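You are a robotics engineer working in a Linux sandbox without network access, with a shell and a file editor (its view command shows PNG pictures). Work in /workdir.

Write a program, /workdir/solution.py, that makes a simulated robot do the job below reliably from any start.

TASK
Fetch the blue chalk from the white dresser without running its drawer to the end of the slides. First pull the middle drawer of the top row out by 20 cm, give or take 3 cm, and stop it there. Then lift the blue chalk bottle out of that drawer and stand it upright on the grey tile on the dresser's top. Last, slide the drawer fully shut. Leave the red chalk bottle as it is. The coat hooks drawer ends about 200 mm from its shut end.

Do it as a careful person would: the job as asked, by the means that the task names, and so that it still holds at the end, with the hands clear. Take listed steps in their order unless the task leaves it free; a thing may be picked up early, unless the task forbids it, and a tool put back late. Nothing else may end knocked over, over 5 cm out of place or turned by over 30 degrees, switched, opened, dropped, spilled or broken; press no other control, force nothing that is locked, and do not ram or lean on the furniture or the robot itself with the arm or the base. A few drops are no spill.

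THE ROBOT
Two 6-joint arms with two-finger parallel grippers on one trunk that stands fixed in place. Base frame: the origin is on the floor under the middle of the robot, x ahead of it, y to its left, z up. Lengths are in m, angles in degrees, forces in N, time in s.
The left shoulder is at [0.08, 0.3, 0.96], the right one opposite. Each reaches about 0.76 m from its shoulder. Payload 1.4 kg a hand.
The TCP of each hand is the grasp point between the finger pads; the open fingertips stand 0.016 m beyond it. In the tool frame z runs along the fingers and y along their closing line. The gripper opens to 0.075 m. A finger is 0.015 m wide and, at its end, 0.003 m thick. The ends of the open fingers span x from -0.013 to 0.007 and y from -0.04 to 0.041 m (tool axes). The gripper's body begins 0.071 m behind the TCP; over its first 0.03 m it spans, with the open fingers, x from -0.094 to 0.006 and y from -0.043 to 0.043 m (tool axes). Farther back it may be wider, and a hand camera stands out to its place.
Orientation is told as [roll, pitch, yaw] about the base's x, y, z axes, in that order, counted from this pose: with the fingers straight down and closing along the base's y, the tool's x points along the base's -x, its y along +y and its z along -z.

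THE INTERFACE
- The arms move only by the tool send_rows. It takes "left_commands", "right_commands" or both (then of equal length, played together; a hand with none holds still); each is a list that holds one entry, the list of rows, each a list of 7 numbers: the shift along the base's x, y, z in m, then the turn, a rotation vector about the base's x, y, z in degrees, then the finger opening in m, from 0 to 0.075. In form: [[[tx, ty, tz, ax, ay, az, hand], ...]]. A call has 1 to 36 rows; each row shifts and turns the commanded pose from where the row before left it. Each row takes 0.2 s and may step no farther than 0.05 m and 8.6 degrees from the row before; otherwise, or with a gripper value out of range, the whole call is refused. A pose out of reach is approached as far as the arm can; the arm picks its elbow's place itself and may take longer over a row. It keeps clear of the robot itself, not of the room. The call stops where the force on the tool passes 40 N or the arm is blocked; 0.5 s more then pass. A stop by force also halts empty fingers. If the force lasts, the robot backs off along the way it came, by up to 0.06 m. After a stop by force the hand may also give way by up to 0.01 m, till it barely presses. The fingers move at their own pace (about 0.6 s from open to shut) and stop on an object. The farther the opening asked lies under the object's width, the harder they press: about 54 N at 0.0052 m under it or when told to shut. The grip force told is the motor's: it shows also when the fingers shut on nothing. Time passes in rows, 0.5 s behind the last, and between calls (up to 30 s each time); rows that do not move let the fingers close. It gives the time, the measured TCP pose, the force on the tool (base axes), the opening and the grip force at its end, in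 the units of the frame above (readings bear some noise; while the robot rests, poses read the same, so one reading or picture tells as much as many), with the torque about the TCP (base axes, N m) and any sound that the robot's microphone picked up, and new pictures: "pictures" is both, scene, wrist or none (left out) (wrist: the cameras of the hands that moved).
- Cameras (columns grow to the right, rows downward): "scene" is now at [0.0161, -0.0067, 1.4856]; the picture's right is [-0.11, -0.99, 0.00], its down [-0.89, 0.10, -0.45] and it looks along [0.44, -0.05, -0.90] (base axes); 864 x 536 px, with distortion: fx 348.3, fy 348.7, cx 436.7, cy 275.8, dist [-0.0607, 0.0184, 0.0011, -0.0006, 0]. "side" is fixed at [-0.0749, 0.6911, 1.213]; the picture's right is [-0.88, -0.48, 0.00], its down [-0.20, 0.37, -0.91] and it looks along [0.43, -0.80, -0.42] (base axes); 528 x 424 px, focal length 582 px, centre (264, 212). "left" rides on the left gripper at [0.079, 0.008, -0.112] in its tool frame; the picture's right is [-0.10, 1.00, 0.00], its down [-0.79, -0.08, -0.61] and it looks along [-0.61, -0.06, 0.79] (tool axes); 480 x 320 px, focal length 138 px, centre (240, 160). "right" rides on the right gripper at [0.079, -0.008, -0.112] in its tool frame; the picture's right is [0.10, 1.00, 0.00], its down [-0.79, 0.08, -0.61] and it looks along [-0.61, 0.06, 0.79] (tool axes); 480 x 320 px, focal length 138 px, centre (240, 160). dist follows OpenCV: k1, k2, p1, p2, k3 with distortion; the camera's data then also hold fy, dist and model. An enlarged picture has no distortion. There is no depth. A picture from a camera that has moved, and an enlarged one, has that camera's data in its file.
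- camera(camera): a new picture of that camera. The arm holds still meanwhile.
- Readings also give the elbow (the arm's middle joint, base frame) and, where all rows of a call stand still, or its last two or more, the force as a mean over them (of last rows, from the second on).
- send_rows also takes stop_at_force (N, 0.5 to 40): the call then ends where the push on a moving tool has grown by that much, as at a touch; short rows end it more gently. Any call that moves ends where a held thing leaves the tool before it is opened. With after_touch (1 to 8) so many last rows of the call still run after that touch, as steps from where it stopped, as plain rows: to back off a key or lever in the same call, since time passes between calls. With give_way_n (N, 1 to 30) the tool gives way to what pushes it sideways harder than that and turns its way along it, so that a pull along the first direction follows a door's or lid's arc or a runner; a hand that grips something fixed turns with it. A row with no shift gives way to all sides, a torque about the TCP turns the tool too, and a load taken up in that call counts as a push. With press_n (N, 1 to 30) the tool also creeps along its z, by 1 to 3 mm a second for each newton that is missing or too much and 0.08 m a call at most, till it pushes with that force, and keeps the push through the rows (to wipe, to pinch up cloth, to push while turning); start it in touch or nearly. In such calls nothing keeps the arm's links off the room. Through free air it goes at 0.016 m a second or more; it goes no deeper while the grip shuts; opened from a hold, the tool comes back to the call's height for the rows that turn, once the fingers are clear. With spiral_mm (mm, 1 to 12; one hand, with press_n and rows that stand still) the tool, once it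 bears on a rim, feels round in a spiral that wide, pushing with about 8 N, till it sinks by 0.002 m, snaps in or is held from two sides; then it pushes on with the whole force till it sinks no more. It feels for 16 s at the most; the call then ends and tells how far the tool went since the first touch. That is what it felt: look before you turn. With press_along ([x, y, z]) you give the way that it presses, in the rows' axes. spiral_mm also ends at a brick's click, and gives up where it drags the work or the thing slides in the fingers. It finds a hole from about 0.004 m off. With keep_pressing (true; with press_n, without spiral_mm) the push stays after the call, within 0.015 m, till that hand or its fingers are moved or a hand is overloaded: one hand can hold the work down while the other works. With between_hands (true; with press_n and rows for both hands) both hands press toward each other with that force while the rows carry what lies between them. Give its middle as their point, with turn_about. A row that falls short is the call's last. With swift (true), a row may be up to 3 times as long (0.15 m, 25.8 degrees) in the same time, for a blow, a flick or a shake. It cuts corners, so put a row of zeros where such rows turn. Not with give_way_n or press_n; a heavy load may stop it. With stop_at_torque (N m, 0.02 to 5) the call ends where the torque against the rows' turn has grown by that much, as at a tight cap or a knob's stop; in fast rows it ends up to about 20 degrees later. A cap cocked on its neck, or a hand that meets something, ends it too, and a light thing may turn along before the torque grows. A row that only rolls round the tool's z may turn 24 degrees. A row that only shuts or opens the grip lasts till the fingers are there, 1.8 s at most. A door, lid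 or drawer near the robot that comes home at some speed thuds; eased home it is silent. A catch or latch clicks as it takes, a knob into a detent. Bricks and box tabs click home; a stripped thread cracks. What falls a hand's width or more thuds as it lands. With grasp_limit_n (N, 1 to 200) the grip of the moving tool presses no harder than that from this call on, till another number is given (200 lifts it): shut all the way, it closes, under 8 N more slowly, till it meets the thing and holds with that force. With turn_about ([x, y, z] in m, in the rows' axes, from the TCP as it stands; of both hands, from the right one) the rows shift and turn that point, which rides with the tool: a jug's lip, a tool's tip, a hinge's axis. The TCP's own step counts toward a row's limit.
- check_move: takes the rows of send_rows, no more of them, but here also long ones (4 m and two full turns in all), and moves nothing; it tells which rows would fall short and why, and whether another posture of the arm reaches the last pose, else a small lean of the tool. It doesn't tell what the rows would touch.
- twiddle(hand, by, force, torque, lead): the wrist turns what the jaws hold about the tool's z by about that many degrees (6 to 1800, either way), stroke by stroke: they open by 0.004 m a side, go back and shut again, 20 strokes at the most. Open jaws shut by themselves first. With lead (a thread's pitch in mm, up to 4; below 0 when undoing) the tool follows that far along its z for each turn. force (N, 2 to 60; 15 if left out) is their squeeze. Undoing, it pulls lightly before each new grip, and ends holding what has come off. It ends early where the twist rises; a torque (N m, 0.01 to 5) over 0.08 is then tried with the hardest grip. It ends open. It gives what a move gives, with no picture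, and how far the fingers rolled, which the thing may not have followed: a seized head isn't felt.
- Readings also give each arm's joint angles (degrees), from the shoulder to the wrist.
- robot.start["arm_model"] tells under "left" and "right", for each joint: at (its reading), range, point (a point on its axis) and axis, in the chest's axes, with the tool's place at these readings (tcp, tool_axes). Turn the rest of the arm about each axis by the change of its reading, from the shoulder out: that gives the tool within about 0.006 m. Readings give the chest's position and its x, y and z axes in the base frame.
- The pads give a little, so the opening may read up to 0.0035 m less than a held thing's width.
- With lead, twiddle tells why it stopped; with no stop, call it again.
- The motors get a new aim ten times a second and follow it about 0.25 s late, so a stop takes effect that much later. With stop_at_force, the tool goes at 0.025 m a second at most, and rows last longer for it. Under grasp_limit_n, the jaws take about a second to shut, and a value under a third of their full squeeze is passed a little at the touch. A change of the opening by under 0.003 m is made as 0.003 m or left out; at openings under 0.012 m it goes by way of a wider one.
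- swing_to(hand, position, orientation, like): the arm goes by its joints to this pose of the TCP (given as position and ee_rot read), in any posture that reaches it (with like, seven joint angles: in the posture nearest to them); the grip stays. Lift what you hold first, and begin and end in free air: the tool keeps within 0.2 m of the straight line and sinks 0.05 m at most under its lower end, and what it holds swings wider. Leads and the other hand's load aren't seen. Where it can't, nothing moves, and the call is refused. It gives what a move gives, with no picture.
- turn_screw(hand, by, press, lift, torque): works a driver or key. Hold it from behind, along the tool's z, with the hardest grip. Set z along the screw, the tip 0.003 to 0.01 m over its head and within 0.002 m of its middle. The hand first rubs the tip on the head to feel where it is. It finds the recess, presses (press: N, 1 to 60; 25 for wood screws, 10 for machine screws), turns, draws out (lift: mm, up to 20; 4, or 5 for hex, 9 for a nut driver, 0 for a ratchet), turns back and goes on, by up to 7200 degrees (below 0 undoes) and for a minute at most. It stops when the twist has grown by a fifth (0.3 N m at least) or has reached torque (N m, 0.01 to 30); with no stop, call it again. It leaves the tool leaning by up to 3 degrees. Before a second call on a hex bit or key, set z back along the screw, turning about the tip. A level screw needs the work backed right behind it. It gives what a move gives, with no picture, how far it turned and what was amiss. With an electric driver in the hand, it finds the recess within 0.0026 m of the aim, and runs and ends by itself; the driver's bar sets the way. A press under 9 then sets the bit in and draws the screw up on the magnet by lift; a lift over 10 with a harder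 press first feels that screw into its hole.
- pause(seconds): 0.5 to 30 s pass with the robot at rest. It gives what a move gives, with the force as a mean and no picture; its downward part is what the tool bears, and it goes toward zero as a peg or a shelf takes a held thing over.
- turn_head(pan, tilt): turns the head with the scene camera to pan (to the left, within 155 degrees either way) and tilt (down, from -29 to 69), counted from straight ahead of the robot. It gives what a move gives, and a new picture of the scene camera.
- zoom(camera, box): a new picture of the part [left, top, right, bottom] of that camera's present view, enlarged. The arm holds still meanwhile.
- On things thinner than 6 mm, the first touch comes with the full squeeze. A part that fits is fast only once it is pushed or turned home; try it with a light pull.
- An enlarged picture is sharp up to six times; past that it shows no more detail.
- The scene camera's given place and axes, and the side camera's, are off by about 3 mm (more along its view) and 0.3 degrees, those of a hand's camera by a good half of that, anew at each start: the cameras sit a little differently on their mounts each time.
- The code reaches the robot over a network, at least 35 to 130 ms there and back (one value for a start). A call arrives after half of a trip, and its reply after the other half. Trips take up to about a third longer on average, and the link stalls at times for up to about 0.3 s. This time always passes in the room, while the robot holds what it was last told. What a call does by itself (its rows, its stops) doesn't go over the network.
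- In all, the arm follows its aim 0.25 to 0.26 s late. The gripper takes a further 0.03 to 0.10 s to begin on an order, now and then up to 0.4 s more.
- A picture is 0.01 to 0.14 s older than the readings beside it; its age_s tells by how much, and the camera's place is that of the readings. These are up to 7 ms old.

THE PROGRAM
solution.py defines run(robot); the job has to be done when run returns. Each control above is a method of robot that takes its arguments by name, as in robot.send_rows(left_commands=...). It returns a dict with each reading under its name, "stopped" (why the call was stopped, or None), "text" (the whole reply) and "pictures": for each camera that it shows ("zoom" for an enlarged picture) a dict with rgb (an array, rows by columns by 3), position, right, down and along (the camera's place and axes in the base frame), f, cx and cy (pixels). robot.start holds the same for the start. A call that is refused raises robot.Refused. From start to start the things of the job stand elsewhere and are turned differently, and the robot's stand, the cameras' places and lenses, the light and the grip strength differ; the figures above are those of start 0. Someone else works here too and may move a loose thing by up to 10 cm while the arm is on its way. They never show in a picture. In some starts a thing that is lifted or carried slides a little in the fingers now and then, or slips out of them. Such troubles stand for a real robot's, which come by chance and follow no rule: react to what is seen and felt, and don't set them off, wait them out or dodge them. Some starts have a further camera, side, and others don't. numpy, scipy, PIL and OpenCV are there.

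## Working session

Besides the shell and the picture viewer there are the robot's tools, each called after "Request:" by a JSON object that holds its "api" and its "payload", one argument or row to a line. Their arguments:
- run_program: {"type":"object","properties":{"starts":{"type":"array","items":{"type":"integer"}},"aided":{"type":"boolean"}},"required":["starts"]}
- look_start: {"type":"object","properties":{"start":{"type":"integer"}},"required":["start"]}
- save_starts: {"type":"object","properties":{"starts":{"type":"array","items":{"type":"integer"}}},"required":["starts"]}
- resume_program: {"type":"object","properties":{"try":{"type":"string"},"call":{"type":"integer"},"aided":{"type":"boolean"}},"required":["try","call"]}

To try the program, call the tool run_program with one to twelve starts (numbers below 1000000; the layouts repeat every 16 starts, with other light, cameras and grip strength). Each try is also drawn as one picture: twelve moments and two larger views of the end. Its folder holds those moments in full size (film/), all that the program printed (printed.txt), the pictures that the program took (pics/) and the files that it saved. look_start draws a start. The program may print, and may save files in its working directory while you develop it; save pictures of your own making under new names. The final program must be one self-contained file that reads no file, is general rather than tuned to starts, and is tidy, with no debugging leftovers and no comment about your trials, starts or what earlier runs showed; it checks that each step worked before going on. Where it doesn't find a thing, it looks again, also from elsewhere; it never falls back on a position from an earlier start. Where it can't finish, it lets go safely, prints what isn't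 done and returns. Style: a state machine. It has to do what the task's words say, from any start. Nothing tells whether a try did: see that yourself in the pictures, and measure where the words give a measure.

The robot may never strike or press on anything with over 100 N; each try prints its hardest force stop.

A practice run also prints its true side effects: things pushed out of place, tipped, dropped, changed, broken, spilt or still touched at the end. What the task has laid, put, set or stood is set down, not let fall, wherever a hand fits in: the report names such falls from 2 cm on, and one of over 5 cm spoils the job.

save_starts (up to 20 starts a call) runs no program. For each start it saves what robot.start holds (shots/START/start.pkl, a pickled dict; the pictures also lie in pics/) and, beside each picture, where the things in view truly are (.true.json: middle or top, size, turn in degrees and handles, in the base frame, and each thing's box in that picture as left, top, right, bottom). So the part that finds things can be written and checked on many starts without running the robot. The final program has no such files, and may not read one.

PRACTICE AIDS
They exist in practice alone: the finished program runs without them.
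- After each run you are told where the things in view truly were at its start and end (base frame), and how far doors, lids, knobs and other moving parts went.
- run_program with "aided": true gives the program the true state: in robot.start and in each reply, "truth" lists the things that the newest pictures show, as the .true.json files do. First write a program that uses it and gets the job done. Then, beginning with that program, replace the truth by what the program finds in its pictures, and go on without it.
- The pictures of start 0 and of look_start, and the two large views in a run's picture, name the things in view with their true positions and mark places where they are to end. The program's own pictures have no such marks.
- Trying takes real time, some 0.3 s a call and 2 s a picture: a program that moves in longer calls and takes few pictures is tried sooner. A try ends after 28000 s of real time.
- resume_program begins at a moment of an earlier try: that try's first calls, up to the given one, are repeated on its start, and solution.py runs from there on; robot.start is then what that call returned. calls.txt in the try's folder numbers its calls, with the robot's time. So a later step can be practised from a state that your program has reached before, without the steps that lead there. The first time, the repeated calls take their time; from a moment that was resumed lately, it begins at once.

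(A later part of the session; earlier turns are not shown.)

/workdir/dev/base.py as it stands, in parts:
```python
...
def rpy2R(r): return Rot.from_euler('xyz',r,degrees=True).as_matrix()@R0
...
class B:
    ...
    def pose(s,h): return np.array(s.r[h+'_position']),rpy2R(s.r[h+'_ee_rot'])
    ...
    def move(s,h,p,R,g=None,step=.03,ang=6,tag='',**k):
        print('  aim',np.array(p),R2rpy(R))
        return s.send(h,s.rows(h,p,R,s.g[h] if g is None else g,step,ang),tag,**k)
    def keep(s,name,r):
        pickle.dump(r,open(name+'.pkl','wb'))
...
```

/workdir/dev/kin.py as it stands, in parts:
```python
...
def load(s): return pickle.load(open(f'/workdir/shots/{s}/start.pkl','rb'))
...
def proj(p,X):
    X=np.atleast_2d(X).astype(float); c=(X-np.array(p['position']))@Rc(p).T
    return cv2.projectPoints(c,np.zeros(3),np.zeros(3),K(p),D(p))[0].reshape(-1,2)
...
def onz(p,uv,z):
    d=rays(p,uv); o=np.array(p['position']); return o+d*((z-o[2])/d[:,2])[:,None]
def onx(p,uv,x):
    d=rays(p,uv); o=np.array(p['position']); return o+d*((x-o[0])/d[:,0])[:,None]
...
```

Request:
{"api": "run_program", "payload": {
  "starts": [0,2,10,7],
  "aided": true
}}

```text
start 0: the program ran to its end; ended at 26 s after 15 calls; force stops 0; side effects: chalk was dragged, not carried; picture: runs/003_start0/film.png
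truly, at the start (base frame, m): coat hooks drawer middle [0.647, 0.05, 0.645], slid to 0.0 (shut 0.0, open 0.32); floor tile middle [0.595, -0.063, 0.844], turned -4.0 degrees; wall tile middle [0.596, -0.43, 0.864], turned -91.0 degrees; wall tile middle [0.596, -0.428, 0.85], turned -89.0 degrees; wall tile middle [0.596, -0.431, 0.857], turned -91.0 degrees; wall tile middle [0.596, -0.429, 0.843], turned -90.0 degrees; chalk bottle middle [0.67, -0.303, 0.92], turned -90.0 degrees; paint tin middle [0.611, 0.471, 0.901], turned -92.0 degrees; wall tile middle [0.685, -0.431, 0.864], turned -89.0 degrees; wall tile middle [0.686, -0.429, 0.857], turned -94.0 degrees; wall tile middle [0.686, -0.428, 0.85], turned -87.0 degrees; wall tile middle [0.686, -0.432, 0.843], turned -94.0 degrees; bulbs drawer middle [0.647, -0.386, 0.645], slid to 0.0 (shut 0.0, open 0.32); wood filler tub middle [0.61, 0.612, 0.882], turned -88.0 degrees; paint tin middle [0.734, 0.47, 0.901], turned -86.0 degrees; rosettes drawer middle [0.647, 0.486, 0.645], slid to 0.0 (shut 0.0, open 0.32)
truly, at the end (base frame, m): coat hooks drawer middle [0.474, 0.05, 0.645], slid to 0.1731 (shut 0.0, open 0.32); chalk bottle middle [0.445, 0.092, 0.673], turned 74.0 degrees; floor tile middle [0.595, -0.063, 0.844], turned -4.0 degrees; wall tile middle [0.596, -0.43, 0.864], turned -91.0 degrees; wall tile middle [0.596, -0.428, 0.85], turned -89.0 degrees; wall tile middle [0.596, -0.431, 0.857], turned -91.0 degrees; wall tile middle [0.596, -0.429, 0.843], turned -90.0 degrees; chalk bottle middle [0.67, -0.303, 0.92], turned -90.0 degrees; wall tile middle [0.685, -0.431, 0.864], turned -89.0 degrees; wall tile middle [0.686, -0.429, 0.857], turned -94.0 degrees; wall tile middle [0.686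, -0.428, 0.85], turned -87.0 degrees; wall tile middle [0.686, -0.432, 0.843], turned -94.0 degrees; bulbs drawer middle [0.647, -0.386, 0.645], slid to 0.0 (shut 0.0, open 0.32); coat hook middle [0.388, -0.082, 0.613], turned -92.0 degrees; coat hook middle [0.433, -0.083, 0.613], turned -91.0 degrees; paint tin middle [0.611, 0.471, 0.901], turned -92.0 degrees
truly, parts that move: coat hooks drawer slides from 0 (shut) to 320 (open) mm: 0 at the start, 0 to 173.1 on the way, 173.1 at the end; bulbs drawer slides from 0 (shut) to 320 (open) mm: 0 at the start, 0 to 0 on the way, 0 at the end; rosettes drawer slides from 0 (shut) to 320 (open) mm: 0 at the start, 0 to 0 on the way, 0 at the end; spare drawer slides from 0 (shut) to 320 (open) mm: 0 at the start, 0 to 0 on the way, 0 at the end
, 103.5, -51.5] None
pull t 12.0 [0.4439, 0.0461, 0.7037] [26.7, -2.0, -91.2] F [11.9, -2.8, -1.5] w 0.0098 53.9 q [43.4, 54.0, 0.0, 99.5, 4.8, 106.2, -50.5] None
pull t 13.6 [0.391, 0.047, 0.7042] [26.6, -1.2, -91.0] F [9.4, -0.7, 0.1] w 0.0098 54.2 q [48.8, 49.5, 0.0, 109.7, 1.4, 108.6, -45.1] None
pull t 15.1 [0.3401, 0.048, 0.7051] [26.8, -0.5, -90.8] F [8.5, 0.5, -0.7] w 0.0098 54.2 q [55.1, 46.1, 0.0, 117.7, -0.6, 111.2, -38.7] None
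pull t 16.7 [0.289, 0.0494, 0.7061] [27.1, 0.2, -90.5] F [8.9, -0.3, -0.6] w 0.0098 53.6 q [62.5, 43.4, 0.0, 123.6, -0.4, 113.8, -30.9] None
moved 0.17420000000000002
open t 17.6 [0.2783, 0.0479, 0.7052] [25.3, 0.1, -90.4] F [4.4, -0.9, -2.0] w 0.0322 2.3 q [63.6, 43.2, 0.0, 123.6, 1.3, 112.5, -29.2] None
  aim [0.2783 0.0479 0.7552] [ 25.3   0.1 -90.4]
 t 19.0 [0.2665, 0.0513, 0.7473] [22.2, 0.2, -90.4] F [0.7, -0.9, -2.8] w 0.0318 0.2 q [63.9, 33.8, 0.0, 124.6, 11.5, 109.9, -28.3] None
  aim [0.2783 0.0479 0.9052] [ 25.3   0.1 -90.4]
 t 20.7 [0.2732, 0.0475, 0.9024] [24.1, -0.3, -90.4] F [0.6, 1.2, -2.5] w 0.0318 0.1 q [63.9, 12.8, 0.0, 112.0, 43.6, 111.3, -28.7] None
  aim [0.25 0.4  1.  ] [0. 0. 0.]
 t 24.5 [0.2505, 0.3972, 1.0029] [1.1, -0.1, 0.5] F [-3.4, -1.6, -3.9] w 0.075 0.0 q [-21.9, -4.2, 0.0, 103.4, 80.3, 91.0, -21.4] None
{'name': 'coat hooks drawer', 'centre': [0.474, 0.05, 0.645], 'handles': [[0.289, 0.05, 0.703]], 'moves': 'slides', 'axis': [-1.0, 0.0, 0.0], 'now': 0.1731, 'shut_open': [0.0, 0.32]}
{'name': 'chalk bottle', 'centre': [0.445, 0.092, 0.673], 'size': [0.051, 0.051, 0.16], 'yaw': 74.0, 'tilt': 0, 'foot_top_z': [0.593, 0.753]}
{'name': 'floor tile', 'centre': [0.595, -0.063, 0.844], 'size': [0.15, 0.15, 0.009], 'yaw': -4.0, 'tilt': 0, 'foot_top_z': [0.84, 0.849]}
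{'name': 'chalk bottle', 'centre': [0.67, -0.303, 0.92], 'size': [0.051, 0.051, 0.16], 'yaw': -90.0, 'tilt': 0, 'foot_top_z': [0.84, 1.0]}
{'name': 'bulbs drawer', 'centre': [0.647, -0.386, 0.645], 'handles': [[0.462, -0.386, 0.703]], 'moves': 'slides', 'axis': [-1.0, 0.0, 0.0], 'now': 0.0, 'shut_open': [0.0, 0.32]}
{'name': 'coat hook', 'centre': [0.433, -0.083, 0.613], 'size': [0.062, 0.028, 0.042], 'yaw': -91.0, 'tilt': 0, 'foot_top_z': [0.592, 0.634]}
{'name': 'paint tin', 'centre': [0.611, 0.471, 0.901], 'size': [0.106, 0.106, 0.122], 'yaw': -92.0, 'tilt': 0, 'foot_top_z': [0.84, 0.962]}
{'name': 'wood filler tub', 'centre': [0.61, 0.612, 0.882], 'size': [0.104, 0.104, 0.084], 'yaw': -88.0, 'tilt': 0, 'foot_top_z': [0.84, 0.924]}

start 2: the program ran to its end; ended at 26 s after 15 calls; force stops 0; side effects: chalk was dragged, not carried; picture: runs/003_start2/film.png
truly, at the start (base frame, m): coat hooks drawer middle [0.697, 0.0, 0.645], slid to 0.0 (shut 0.0, open 0.32); floor tile middle [0.658, 0.041, 0.844], turned -24.0 degrees; chalk bottle middle [0.669, -0.22, 0.92], turned -90.0 degrees; paint tin middle [0.661, 0.421, 0.901], turned -92.0 degrees; wall tile middle [0.646, -0.478, 0.85], turned -89.0 degrees; wall tile middle [0.646, -0.48, 0.864], turned -91.0 degrees; wall tile middle [0.646, -0.481, 0.857], turned -91.0 degrees; wall tile middle [0.646, -0.479, 0.843], turned -90.0 degrees; wood filler tub middle [0.66, 0.562, 0.882], turned -88.0 degrees; wall tile middle [0.736, -0.479, 0.857], turned -94.0 degrees; wall tile middle [0.735, -0.481, 0.864], turned -89.0 degrees; wall tile middle [0.736, -0.478, 0.85], turned -87.0 degrees; wall tile middle [0.736, -0.482, 0.843], turned -94.0 degrees; bulbs drawer middle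 [0.697, -0.436, 0.645], slid to 0.0 (shut 0.0, open 0.32); paint tin middle [0.784, 0.42, 0.901], turned -86.0 degrees; rosettes drawer middle [0.697, 0.436, 0.645], slid to 0.0 (shut 0.0, open 0.32)
truly, at the end (base frame, m): coat hooks drawer middle [0.54, 0.0, 0.645], slid to 0.1567 (shut 0.0, open 0.32); chalk bottle middle [0.474, 0.034, 0.673], turned -152.0 degrees; floor tile middle [0.658, 0.041, 0.844], turned -24.0 degrees; chalk bottle middle [0.669, -0.22, 0.92], turned -90.0 degrees; wall tile middle [0.646, -0.478, 0.85], turned -89.0 degrees; wall tile middle [0.646, -0.48, 0.864], turned -91.0 degrees; wall tile middle [0.646, -0.481, 0.857], turned -91.0 degrees; wall tile middle [0.646, -0.479, 0.843], turned -90.0 degrees; coat hook middle [0.499, -0.133, 0.613], turned -91.0 degrees; wall tile middle [0.735, -0.481, 0.864], turned -89.0 degrees; bulbs drawer middle [0.697, -0.436, 0.645], slid to 0.0 (shut 0.0, open 0.32); paint tin middle [0.661, 0.421, 0.901], turned -92.0 degrees
truly, parts that move: coat hooks drawer slides from 0 (shut) to 320 (open) mm: 0 at the start, 0 to 156.7 on the way, 156.7 at the end; bulbs drawer slides from 0 (shut) to 320 (open) mm: 0 at the start, 0 to 0 on the way, 0 at the end; rosettes drawer slides from 0 (shut) to 320 (open) mm: 0 at the start, 0 to 0 on the way, 0 at the end; spare drawer slides from 0 (shut) to 320 (open) mm: 0 at the start, 0 to 0 on the way, 0 at the end
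  0.703] [ 22.   0. -90.]
 t 9.4 [0.5122, -0.0012, 0.7031] [22.1, -0.2, -89.9] F [-6.8, 5.2, 2.1] w 0.0325 0.1 q [41.5, 72.7, 0.0, 57.1, 33.2, 104.4, -50.5] None
grip t 10.6 [0.5141, -0.0035, 0.7033] [22.6, -1.1, -89.5] F [-1.0, -0.9, 2.2] w 0.0099 59.1 q [41.5, 72.6, 0.0, 57.2, 32.4, 104.1, -50.1] None
pull t 12.2 [0.504, -0.0058, 0.7023] [28.9, -3.8, -91.4] F [16.4, -4.7, -3.5] w 0.0099 59.0 q [43.0, 66.2, 0.0, 73.8, 15.5, 106.1, -51.0] None
pull t 13.7 [0.4551, -0.005, 0.7025] [28.6, -3.4, -91.3] F [13.7, -3.1, -1.3] w 0.0099 59.3 q [47.1, 60.2, 0.0, 86.7, 10.2, 107.9, -47.0] None
pull t 15.3 [0.404, -0.0045, 0.7031] [28.4, -2.6, -91.0] F [13.8, -2.6, -1.5] w 0.0099 59.1 q [52.1, 55.5, 0.0, 96.7, 7.2, 110.2, -41.9] None
pull t 16.8 [0.3539, -0.0037, 0.7038] [28.6, -1.8, -90.7] F [14.0, 0.2, -0.3] w 0.0099 58.3 q [58.0, 52.0, 0.0, 104.6, 5.7, 112.8, -35.8] None
moved 0.1602
open t 17.8 [0.3425, -0.004, 0.7037] [27.3, -1.5, -90.0] F [8.9, -1.9, -3.6] w 0.0322 2.6 q [59.1, 51.7, 0.0, 104.6, 7.7, 112.5, -33.8] None
  aim [ 0.3425 -0.004   0.7537] [ 27.3  -1.5 -90. ]
 t 19.1 [0.3162, 0.0014, 0.7457] [22.4, 0.1, -90.7] F [2.2, -3.9, -2.0] w 0.0317 0.1 q [60.7, 43.3, 0.0, 106.0, 19.1, 109.4, -32.0] None
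  aim [ 0.3425 -0.004   0.9037] [ 27.3  -1.5 -90. ]
 t 20.9 [0.3376, -0.0056, 0.8984] [26.1, -1.8, -89.9] F [-0.8, 0.7, -1.8] w 0.0317 0.0 q [59.4, 27.1, 0.0, 93.8, 43.6, 111.4, -33.1] None
  aim [0.25 0.4  1.  ] [0. 0. 0.]
 t 24.6 [0.2511, 0.3999, 1.0086] [1.4, -0.1, 0.8] F [-3.3, -1.6, -3.9] w 0.0749 0.1 q [-22.3, -3.9, 0.0, 101.8, 81.4, 91.3, -21.6] None
{'name': 'coat hooks drawer', 'centre': [0.54, 0.0, 0.645], 'handles': [[0.355, 0.0, 0.703]], 'moves': 'slides', 'axis': [-1.0, 0.0, 0.0], 'now': 0.1567, 'shut_open': [0.0, 0.32]}
{'name': 'chalk bottle', 'centre': [0.474, 0.034, 0.673], 'size': [0.051, 0.051, 0.16], 'yaw': -152.0, 'tilt': 0, 'foot_top_z': [0.593, 0.753]}
{'name': 'floor tile', 'centre': [0.658, 0.041, 0.844], 'size': [0.15, 0.15, 0.009], 'yaw': -24.0, 'tilt': 0, 'foot_top_z': [0.84, 0.849]}
{'name': 'chalk bottle', 'centre': [0.669, -0.22, 0.92], 'size': [0.051, 0.051, 0.16], 'yaw': -90.0, 'tilt': 0, 'foot_top_z': [0.84, 1.0]}
{'name': 'bulbs drawer', 'centre': [0.697, -0.436, 0.645], 'handles': [[0.512, -0.436, 0.703]], 'moves': 'slides', 'axis': [-1.0, 0.0, 0.0], 'now': 0.0, 'shut_open': [0.0, 0.32]}
{'name': 'paint tin', 'centre': [0.661, 0.421, 0.901], 'size': [0.106, 0.106, 0.122], 'yaw': -92.0, 'tilt': 0, 'foot_top_z': [0.84, 0.962]}

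start 10: the program ran to its end; ended at 24 s after 15 calls; force stops 0; side effects: chalk was dragged, not carried; picture: runs/003_start10/film.png
truly, at the start (base frame, m): coat hooks drawer middle [0.563, 0.493, 0.645], slid to 0.0 (shut 0.0, open 0.32); floor tile middle [0.654, 0.531, 0.844], turned 146.0 degrees; paint tin middle [0.241, 0.765, 0.901], turned -47.0 degrees; wood filler tub middle [0.14, 0.864, 0.882], turned -43.0 degrees; paint tin middle [0.328, 0.851, 0.901], turned -41.0 degrees; rosettes drawer middle [0.255, 0.801, 0.645], slid to 0.0 (shut 0.0, open 0.32); wood filler tub middle [0.225, 0.948, 0.882], turned -41.0 degrees
truly, at the end (base frame, m): coat hooks drawer middle [0.442, 0.371, 0.645], slid to 0.1716 (shut 0.0, open 0.32); chalk bottle middle [0.531, 0.364, 0.673], turned -164.0 degrees; floor tile middle [0.654, 0.531, 0.844], turned 146.0 degrees; paint tin middle [0.241, 0.765, 0.901], turned -47.0 degrees
truly, parts that move: coat hooks drawer slides from 0 (shut) to 320 (open) mm: 0 at the start, 0 to 171.6 on the way, 171.6 at the end; rosettes drawer slides from 0 (shut) to 320 (open) mm: 0 at the start, 0 to 0 on the way, 0 at the end; spare drawer slides from 0 (shut) to 320 (open) mm: 0 at the start, 0 to 0 on the way, 0 at the end
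3655, 0.2976, 0.8567] [21.6, 0.1, -45.1] F [-2.0, 0.7, 1.4] w 0.0323 0.1 q [14.7, 12.1, 0.0, 123.9, 32.7, 108.6, -32.2] None
  aim [0.4211 0.3501 0.7447] [ 22.   0. -45.]
 t 6.3 [0.4199, 0.351, 0.7462] [22.2, 0.3, -44.7] F [-3.1, -1.1, 1.8] w 0.0323 0.0 q [4.1, 36.5, 0.0, 120.0, 8.9, 106.8, -42.8] None
  aim [0.433 0.362 0.703] [ 22.   0. -45.]
 t 8.7 [0.4343, 0.3604, 0.7008] [22.2, 0.0, -45.1] F [-3.2, -0.1, 3.1] w 0.0323 0.1 q [2.4, 46.4, 0.0, 116.2, 1.9, 106.2, -44.9] None
grip t 9.6 [0.4362, 0.3603, 0.7009] [22.4, -0.5, -44.8] F [-1.0, -0.2, 2.4] w 0.0099 52.1 q [2.3, 46.4, 0.0, 116.3, 1.4, 106.0, -44.7] None
pull t 11.2 [0.4209, 0.3422, 0.7004] [26.6, -1.7, -45.2] F [7.1, 7.3, -3.3] w 0.0099 52.4 q [6.5, 44.6, 0.0, 123.5, -6.7, 109.4, -41.5] None
pull t 12.7 [0.3824, 0.3042, 0.7006] [26.4, -1.2, -45.1] F [7.5, 7.7, -3.2] w 0.0099 51.9 q [14.5, 41.9, 0.0, 130.2, -7.3, 111.9, -33.2] None
pull t 14.3 [0.3477, 0.2697, 0.7003] [26.7, -0.7, -44.9] F [8.6, 8.1, -1.4] w 0.0099 52.1 q [23.1, 40.5, 0.0, 134.3, -6.0, 114.4, -24.1] None
pull t 15.8 [0.3114, 0.2347, 0.7008] [27.1, -0.4, -44.8] F [8.2, 6.0, -2.2] w 0.0099 52.1 q [33.2, 39.6, 0.0, 136.5, -2.4, 116.4, -13.0] None
moved 0.1770595380091115
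open t 16.8 [0.3036, 0.2272, 0.7] [25.2, -0.1, -45.3] F [3.5, 1.9, -3.9] w 0.032 1.4 q [34.4, 39.3, 0.0, 136.5, -1.0, 114.7, -12.0] None
  aim [0.3036 0.2272 0.75  ] [ 25.2  -0.1 -45.3]
 t 18.1 [0.2932, 0.2222, 0.7482] [22.7, 0.2, -45.4] F [2.3, -1.5, -3.9] w 0.032 0.1 q [35.2, 26.9, 0.0, 137.7, 11.4, 112.3, -11.0] None
  aim [0.3036 0.2272 0.9   ] [ 25.2  -0.1 -45.3]
 t 19.9 [0.3014, 0.2238, 0.8974] [23.9, 0.0, -45.3] F [-1.4, -0.1, -4.0] w 0.032 0.0 q [34.6, 3.3, 0.0, 124.0, 48.0, 113.5, -11.7] None
  aim [0.25 0.4  1.  ] [0. 0. 0.]
 t 22.2 [0.2503, 0.4007, 1.004] [1.2, -0.6, 0.4] F [-3.3, -3.1, -2.5] w 0.0751 0.0 q [-22.7, -4.5, 0.0, 103.3, 80.1, 90.9, -22.3] None
{'name': 'coat hooks drawer', 'centre': [0.442, 0.371, 0.645], 'handles': [[0.311, 0.241, 0.703]], 'moves': 'slides', 'axis': [-0.71, -0.71, 0.0], 'now': 0.1716, 'shut_open': [0.0, 0.32]}
{'name': 'chalk bottle', 'centre': [0.531, 0.364, 0.673], 'size': [0.051, 0.051, 0.16], 'yaw': -164.0, 'tilt': 0, 'foot_top_z': [0.593, 0.753]}
{'name': 'floor tile', 'centre': [0.654, 0.531, 0.844], 'size': [0.15, 0.15, 0.009], 'yaw': 146.0, 'tilt': 0, 'foot_top_z': [0.84, 0.849]}
{'name': 'paint tin', 'centre': [0.241, 0.765, 0.901], 'size': [0.106, 0.106, 0.122], 'yaw': -47.0, 'tilt': 0, 'foot_top_z': [0.84, 0.962]}

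start 7: the program ran to its end; ended at 25 s after 15 calls; force stops 0; side effects: none; picture: runs/003_start7/film.png
truly, at the start (base frame, m): coat hooks drawer middle [0.747, -0.05, 0.645], slid to 0.0 (shut 0.0, open 0.32); floor tile middle [0.683, 0.035, 0.844], turned 24.0 degrees; paint tin middle [0.711, 0.371, 0.901], turned -92.0 degrees; wood filler tub middle [0.71, 0.512, 0.882], turned -88.0 degrees; wall tile middle [0.696, -0.528, 0.85], turned -89.0 degrees; wall tile middle [0.696, -0.53, 0.864], turned -91.0 degrees; chalk bottle middle [0.77, -0.23, 0.92], turned -90.0 degrees; wall tile middle [0.696, -0.529, 0.843], turned -90.0 degrees; wall tile middle [0.696, -0.531, 0.857], turned -91.0 degrees; rosettes drawer middle [0.747, 0.386, 0.645], slid to 0.0 (shut 0.0, open 0.32); paint tin middle [0.834, 0.37, 0.901], turned -86.0 degrees
truly, at the end (base frame, m): coat hooks drawer middle [0.747, -0.05, 0.645], slid to 0.0 (shut 0.0, open 0.32); floor tile middle [0.683, 0.035, 0.844], turned 24.0 degrees; wall tile middle [0.696, -0.528, 0.85], turned -89.0 degrees; wall tile middle [0.696, -0.53, 0.864], turned -91.0 degrees; chalk bottle middle [0.77, -0.23, 0.92], turned -90.0 degrees; wall tile middle [0.696, -0.529, 0.843], turned -90.0 degrees; wall tile middle [0.696, -0.531, 0.857], turned -91.0 degrees
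truly, parts that move: coat hooks drawer slides from 0 (shut) to 320 (open) mm: 0 at the start, 0 to 0 on the way, 0 at the end; rosettes drawer slides from 0 (shut) to 320 (open) mm: 0 at the start, 0 to 0 on the way, 0 at the end
 -0.2, -0.5] F [5.0, 1.1, 1.0] w 0.0749 0.0 q [0.2, 13.0, 0.0, 105.2, 61.6, 90.4, -0.3] None
  aim [ 0.472 -0.05   0.853] [ 22.   0. -90.]
 t 5.0 [0.4696, -0.0513, 0.8595] [22.2, -0.8, -89.7] F [-1.3, 2.0, 0.6] w 0.0317 0.0 q [48.6, 61.6, 0.0, 42.1, 60.6, 106.0, -43.2] None
  aim [ 0.5451 -0.05    0.7447] [ 22.   0. -90.]
 t 6.7 [0.5107, -0.0489, 0.7925] [22.3, 0.3, -89.8] F [-0.1, -0.2, 0.4] w 0.0317 0.0 q [45.5, 82.6, 0.0, 15.8, 65.9, 106.0, -46.6] None
  aim [ 0.562 -0.05   0.703] [ 22.   0. -90.]
 t 7.8 [0.5156, -0.0497, 0.7926] [22.8, -0.2, -90.1] F [-0.5, -0.8, 1.9] w 0.0317 0.1 q [45.1, 83.9, 0.0, 13.4, 66.1, 105.8, -47.3] None
grip t 8.9 [0.516, -0.05, 0.7922] [22.9, -0.3, -90.1] F [0.1, -0.9, 1.6] w 0.0 42.2 q [45.1, 83.9, 0.0, 13.3, 65.9, 105.8, -47.3] None
pull t 10.5 [0.4622, -0.0437, 0.7716] [20.8, 1.2, -90.3] F [9.2, -8.7, -2.6] w 0.0 41.5 q [48.7, 65.7, 0.0, 54.3, 46.7, 106.2, -43.7] None
pull t 12.1 [0.4132, -0.0444, 0.7732] [21.0, 1.1, -90.4] F [4.2, -5.6, -2.0] w 0.0 41.6 q [53.1, 57.5, 0.0, 70.2, 40.1, 107.3, -39.3] None
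pull t 13.7 [0.3633, -0.0442, 0.7738] [21.1, 1.3, -90.4] F [3.8, -4.0, -1.4] w 0.0 41.5 q [58.1, 51.6, 0.0, 81.4, 36.4, 108.3, -34.2] None
pull t 15.3 [0.3137, -0.045, 0.7757] [21.1, 1.2, -90.3] F [3.5, -7.6, -2.1] w 0.0 41.9 q [63.7, 47.2, 0.0, 89.4, 34.6, 109.3, -28.3] None
moved 0.20230000000000004
open t 16.4 [0.3133, -0.0448, 0.7756] [21.1, 1.2, -90.4] F [2.5, -3.8, -1.2] w 0.032 0.0 q [63.8, 47.1, 0.0, 89.6, 34.5, 109.3, -28.4] None
  aim [ 0.3133 -0.0448  0.8256] [ 21.1   1.2 -90.4]
 t 17.8 [0.3127, -0.0428, 0.8231] [21.1, 1.3, -90.5] F [0.8, 1.1, -4.0] w 0.032 0.1 q [63.7, 41.6, 0.0, 87.3, 42.4, 109.3, -28.5] None
  aim [ 0.3133 -0.0448  0.9756] [ 21.1   1.2 -90.4]
 t 19.6 [0.3154, -0.0485, 0.9806] [21.5, 0.2, -90.1] F [-1.6, 4.3, -2.8] w 0.032 0.1 q [63.7, 36.2, 0.0, 59.5, 74.5, 109.2, -28.1] None
  aim [0.25 0.4  1.  ] [0. 0. 0.]
 t 23.4 [0.248, 0.3991, 1.0019] [0.6, 0.2, 0.2] F [-2.2, -1.8, -2.0] w 0.0749 0.1 q [-22.7, -4.2, 0.0, 103.7, 80.5, 90.6, -22.6] None
{'name': 'coat hooks drawer', 'centre': [0.747, -0.05, 0.645], 'handles': [[0.562, -0.05, 0.703]], 'moves': 'slides', 'axis': [-1.0, 0.0, 0.0], 'now': 0.0, 'shut_open': [0.0, 0.32]}
{'name': 'floor tile', 'centre': [0.683, 0.035, 0.844], 'size': [0.15, 0.15, 0.009], 'yaw': 24.0, 'tilt': 0, 'foot_top_z': [0.84, 0.849]}
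{'name': 'chalk bottle', 'centre': [0.77, -0.23, 0.92], 'size': [0.051, 0.051, 0.16], 'yaw': -90.0, 'tilt': 0, 'foot_top_z': [0.84, 1.0]}
```

```bash
cd /workdir; cat > dev/mont.py <<'EOF'
import sys,cv2,numpy as np
out=sys.argv[1]; cols=int(sys.argv[2]); W=int(sys.argv[3]); fs=sys.argv[4:]
ims=[]
for f in fs:
    im=cv2.imread(f); im=cv2.resize(im,(W,int(im.shape[0]*W/im.shape[1])),interpolation=cv2.INTER_AREA if W<im.shape[1] else cv2.INTER_CUBIC)
    cv2.putText(im,f.replace('runs/','').replace('/pics','').replace('.png',''),(4,14),0,.45,(0,255,255),1); ims.append(im)
H=max(i.shape[0] for i in ims); ims=[np.pad(i,((0,H-i.shape[0]),(0,0),(0,0))) for i in ims]
while len(ims)%cols: ims.append(np.zeros_like(ims[0]))
cv2.imwrite(out,np.vstack([np.hstack(ims[i:i+cols]) for i in range(0,len(ims),cols)]))
EOF
ls runs/003_start0/pics | grep png; python3 dev/mont.py dev/a.png 2 720 runs/003_start0/pics/014_scene.png runs/003_start0/pics/015_zoom.png runs/003_start2/pics/015_zoom.png runs/003_start10/pics/014_scene.png
```

```text
000_left.png
000_right.png
000_scene.png
000_side.png
004_left.png
005_left.png
006_left.png
018_scene.png
019_zoom.png[ WARN:0@0.013] global loadsave.cpp:275 findDecoder imread_('runs/003_start0/pics/014_scene.png'): can't open/read file: check file path/integrity
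Traceback (most recent call last):
  File "/workdir/dev/mont.py", line 5, in <module>
    im=cv2.imread(f); im=cv2.resize(im,(W,int(im.shape[0]*W/im.shape[1])),interpolation=cv2.INTER_AREA if W<im.shape[1] else cv2.INTER_CUBIC)
                                              ^^^^^^^^
AttributeError: 'NoneType' object has no attribute 'shape'
```

View /workdir/dev/a.png

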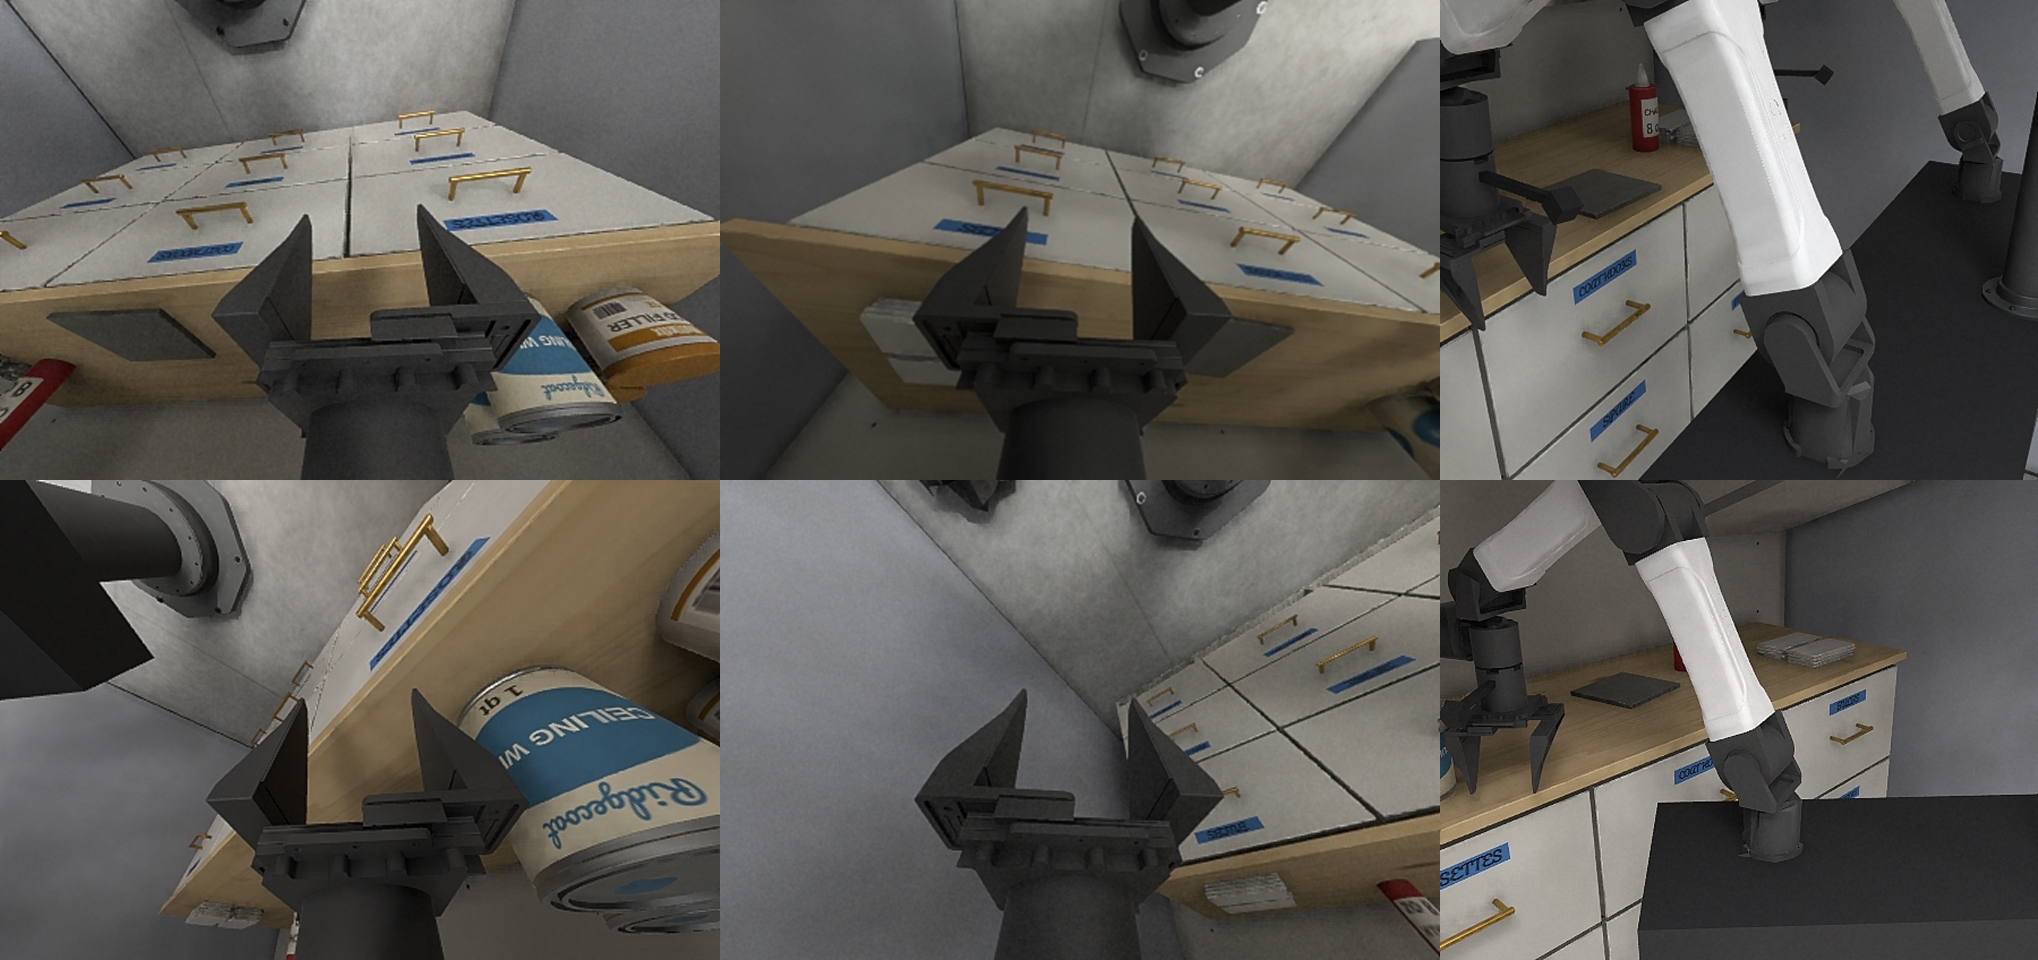

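```bash
cd /workdir; python3 dev/mont.py dev/a.png 2 640 runs/003_start0/pics/*[1-9]_scene.png runs/003_start0/pics/*_zoom.png runs/003_start2/pics/*_zoom.png runs/003_start10/pics/*[1-9]_scene.png && echo ok
```

```text
ok
```

View /workdir/dev/a.png

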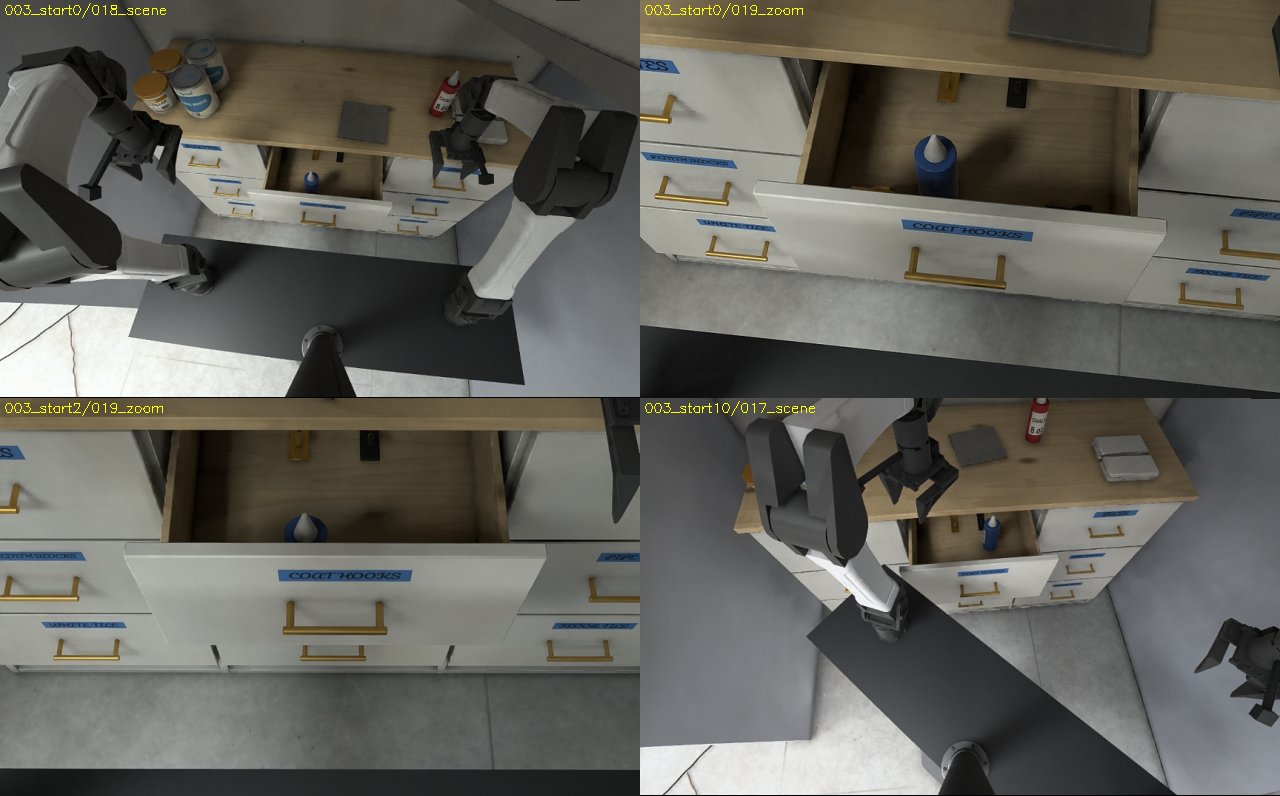

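```bash
cd /workdir; python3 -c "
import sys; sys.path.insert(0,'dev')
from kin import *
np.set_printoptions(precision=4,suppress=True)
p=pickle.load(open('runs/003_start2/z1.pkl','rb'))['pictures']['zoom']
k=864/640
f=lambda u:(np.array(u)-[0,398])*k
print('handle',onz(p,f([[283,630],[387,631]]),.703))
print('front top outer',onx(p,f([[124,556],[546,557]]),.3553+.035))
print('front bottom',onx(p,f([[160,644],[508,645]]),.3553+.035))
for z in (.80,.81):print('front top inner',onz(p,f([[126,542],[545,544]]),z))
for z in (.76,.78,.80):print('sides',z,onz(p,f([[162,540],[180,432],[170,540],[510,540],[494,432]]),z))
print('floor',onz(p,f([[195,540],[205,432],[468,432],[480,540]]),.593))
print('top',onz(p,f([[320,414]]),.84),onx(p,f([[320,430]]),.538))
print('bottle',proj(p,[[.474,.034,z] for z in (.753,.72,.71,.70)])/k+[0,398])
"
cat dev/base.py > solution.py; cat >> solution.py <<'EOF'
def run(robot):
    b=B(robot); h='left'
    b.show=lambda *a:None
    b.move(h,[.3,.3,1.0],rpy2R([0,0,0]))
    robot.turn_head(pan=15,tilt=45)
    for i,(p,r,g) in enumerate((([.42,.05,1.05],[0,-80,-40],.075),([.42,.05,1.05],[80,0,-130],.075),([.42,.05,1.05],[80,0,-130],.02),([.36,.1,1.0],[0,0,-75],.075))):
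        b.move(h,p,rpy2R(r),g)
        b.move(h,p,rpy2R(r),g,pictures='wrist'); b.keep(f'w{i}',b.r)
        c=robot.camera(camera='scene')['pictures']['scene']
        P,R=b.pose(h); X=P+R@[-.02,0,-.11]-c['position']; u=c['cx']+c['f']*(X@c['right'])/(X@c['along']); v=c['cy']+c['f']*(X@c['down'])/(X@c['along'])
        z=robot.zoom(camera='scene',box=[int(u-190),int(v-118),int(u+190),int(v+118)]); b.keep(f'z{i}',z)
EOF
```

```text
handle [[ 0.3554  0.0528  0.703 ]
 [ 0.3544 -0.0632  0.703 ]]
front top outer [[ 0.3903  0.2081  0.8087]
 [ 0.3903 -0.2175  0.8077]]
front bottom [[ 0.3903  0.2186  0.578 ]
 [ 0.3903 -0.2285  0.5763]]
front top inner [[ 0.4116  0.2105  0.8   ]
 [ 0.4099 -0.2207  0.8   ]]
front top inner [[ 0.4058  0.2075  0.81  ]
 [ 0.4041 -0.2175  0.81  ]]
sides 0.76 [[ 0.4375  0.1838  0.76  ]
 [ 0.583   0.176   0.76  ]
 [ 0.4375  0.1751  0.76  ]
 [ 0.438  -0.196   0.76  ]
 [ 0.5835 -0.1911  0.76  ]]
sides 0.78 [[ 0.4257  0.1788  0.78  ]
 [ 0.5672  0.1712  0.78  ]
 [ 0.4258  0.1703  0.78  ]
 [ 0.4263 -0.1906  0.78  ]
 [ 0.5678 -0.1858  0.78  ]]
sides 0.8 [[ 0.414   0.1737  0.8   ]
 [ 0.5515  0.1663  0.8   ]
 [ 0.414   0.1654  0.8   ]
 [ 0.4146 -0.1851  0.8   ]
 [ 0.552  -0.1805  0.8   ]]
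floor [[ 0.5354  0.1819  0.593 ]
 [ 0.7146  0.1807  0.593 ]
 [ 0.7151 -0.1978  0.593 ]
 [ 0.536  -0.201   0.593 ]]
top [[0.5436 0.0112 0.84  ]] [[0.538  0.0113 0.8208]]
bottle [[300.1076 515.0346]
 [301.1182 530.3853]
 [301.4111 534.8326]
 [301.6979 539.19  ]]
```

Request:
{"api": "run_program", "payload": {
  "starts": [7]
}}

```text
start 7: the program ran to its end; ended at 20 s after 18 calls; force stops 0; side effects: none; picture: runs/004_start7/film.png
truly, at the start (base frame, m): coat hooks drawer middle [0.747, -0.05, 0.645], slid to 0.0 (shut 0.0, open 0.32); floor tile middle [0.683, 0.035, 0.844], turned 24.0 degrees; paint tin middle [0.711, 0.371, 0.901], turned -92.0 degrees; wood filler tub middle [0.71, 0.512, 0.882], turned -88.0 degrees; wall tile middle [0.696, -0.528, 0.85], turned -89.0 degrees; wall tile middle [0.696, -0.53, 0.864], turned -91.0 degrees; chalk bottle middle [0.77, -0.23, 0.92], turned -90.0 degrees; wall tile middle [0.696, -0.529, 0.843], turned -90.0 degrees; wall tile middle [0.696, -0.531, 0.857], turned -91.0 degrees; rosettes drawer middle [0.747, 0.386, 0.645], slid to 0.0 (shut 0.0, open 0.32); paint tin middle [0.834, 0.37, 0.901], turned -86.0 degrees
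truly, at the end (base frame, m): coat hooks drawer middle [0.747, -0.05, 0.645], slid to 0.0 (shut 0.0, open 0.32); floor tile middle [0.683, 0.035, 0.844], turned 24.0 degrees; wall tile middle [0.696, -0.528, 0.85], turned -89.0 degrees; wall tile middle [0.696, -0.53, 0.864], turned -91.0 degrees; chalk bottle middle [0.77, -0.23, 0.92], turned -90.0 degrees; wall tile middle [0.696, -0.529, 0.843], turned -90.0 degrees; wall tile middle [0.696, -0.531, 0.857], turned -91.0 degrees
truly, parts that move: coat hooks drawer slides from 0 (shut) to 320 (open) mm: 0 at the start, 0 to 0 on the way, 0 at the end; rosettes drawer slides from 0 (shut) to 320 (open) mm: 0 at the start, 0 to 0 on the way, 0 at the end
  aim [0.3 0.3 1. ] [0. 0. 0.]
  aim [0.42 0.05 1.05] [ -0. -80. -40.]
  aim [0.42 0.05 1.05] [ -0. -80. -40.]
  aim [0.42 0.05 1.05] [  80.    0. -130.]
  aim [0.42 0.05 1.05] [  80.    0. -130.]
  aim [0.42 0.05 1.05] [  80.    0. -130.]
  aim [0.42 0.05 1.05] [  80.    0. -130.]
  aim [0.36 0.1  1.  ] [  0.   0. -75.]
  aim [0.36 0.1  1.  ] [  0.   0. -75.]
```

```bash
cd /workdir; cat > dev/gm.py <<'EOF'
import sys; sys.path.insert(0,'dev')
from kin import *
ims=[]
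for i in range(4):
    r=pickle.load(open(f'runs/004_start7/w{i}.pkl','rb')); p=pickle.load(open(f'runs/004_start7/z{i}.pkl','rb'))['pictures']['zoom']
    R=rpy2R(r['left_ee_rot']);t=np.array(r['left_position']); im=np.clip(p['rgb'][:,:,::-1].astype(float)/255,0,1)**.6; im=(im*255).astype(np.uint8).copy()
    def line(a,b,c):
        u=proj(p,[t+R@a,t+R@b]).round().astype(int); cv2.line(im,tuple(u[0]),tuple(u[1]),c,1)
    for z in np.arange(0.02,-.261,-.02):
        for s in np.arange(-.1,.121,.02):
            X=[s,0,z] if i in(1,2) else ([-.044,s,z] if i==0 else [s,z+.12,-.112])
            u=proj(p,[t+R@X])[0].round().astype(int); zero=abs(s)<1e-6 or abs(z+(0 if i<3 else .12))<1e-6
            cv2.circle(im,tuple(u),2 if zero else 1,(0,0,255) if zero else (0,255,255),-1)
    u=proj(p,[t+R@[.079,.008,-.112]])[0].round().astype(int); cv2.circle(im,tuple(u),4,(0,255,0),1)
    ims.append(im)
cv2.imwrite('dev/a.png',np.vstack([np.hstack(ims[:2]),np.hstack(ims[2:])]))
EOF
python3 dev/gm.py
```

```text
(no output)
```

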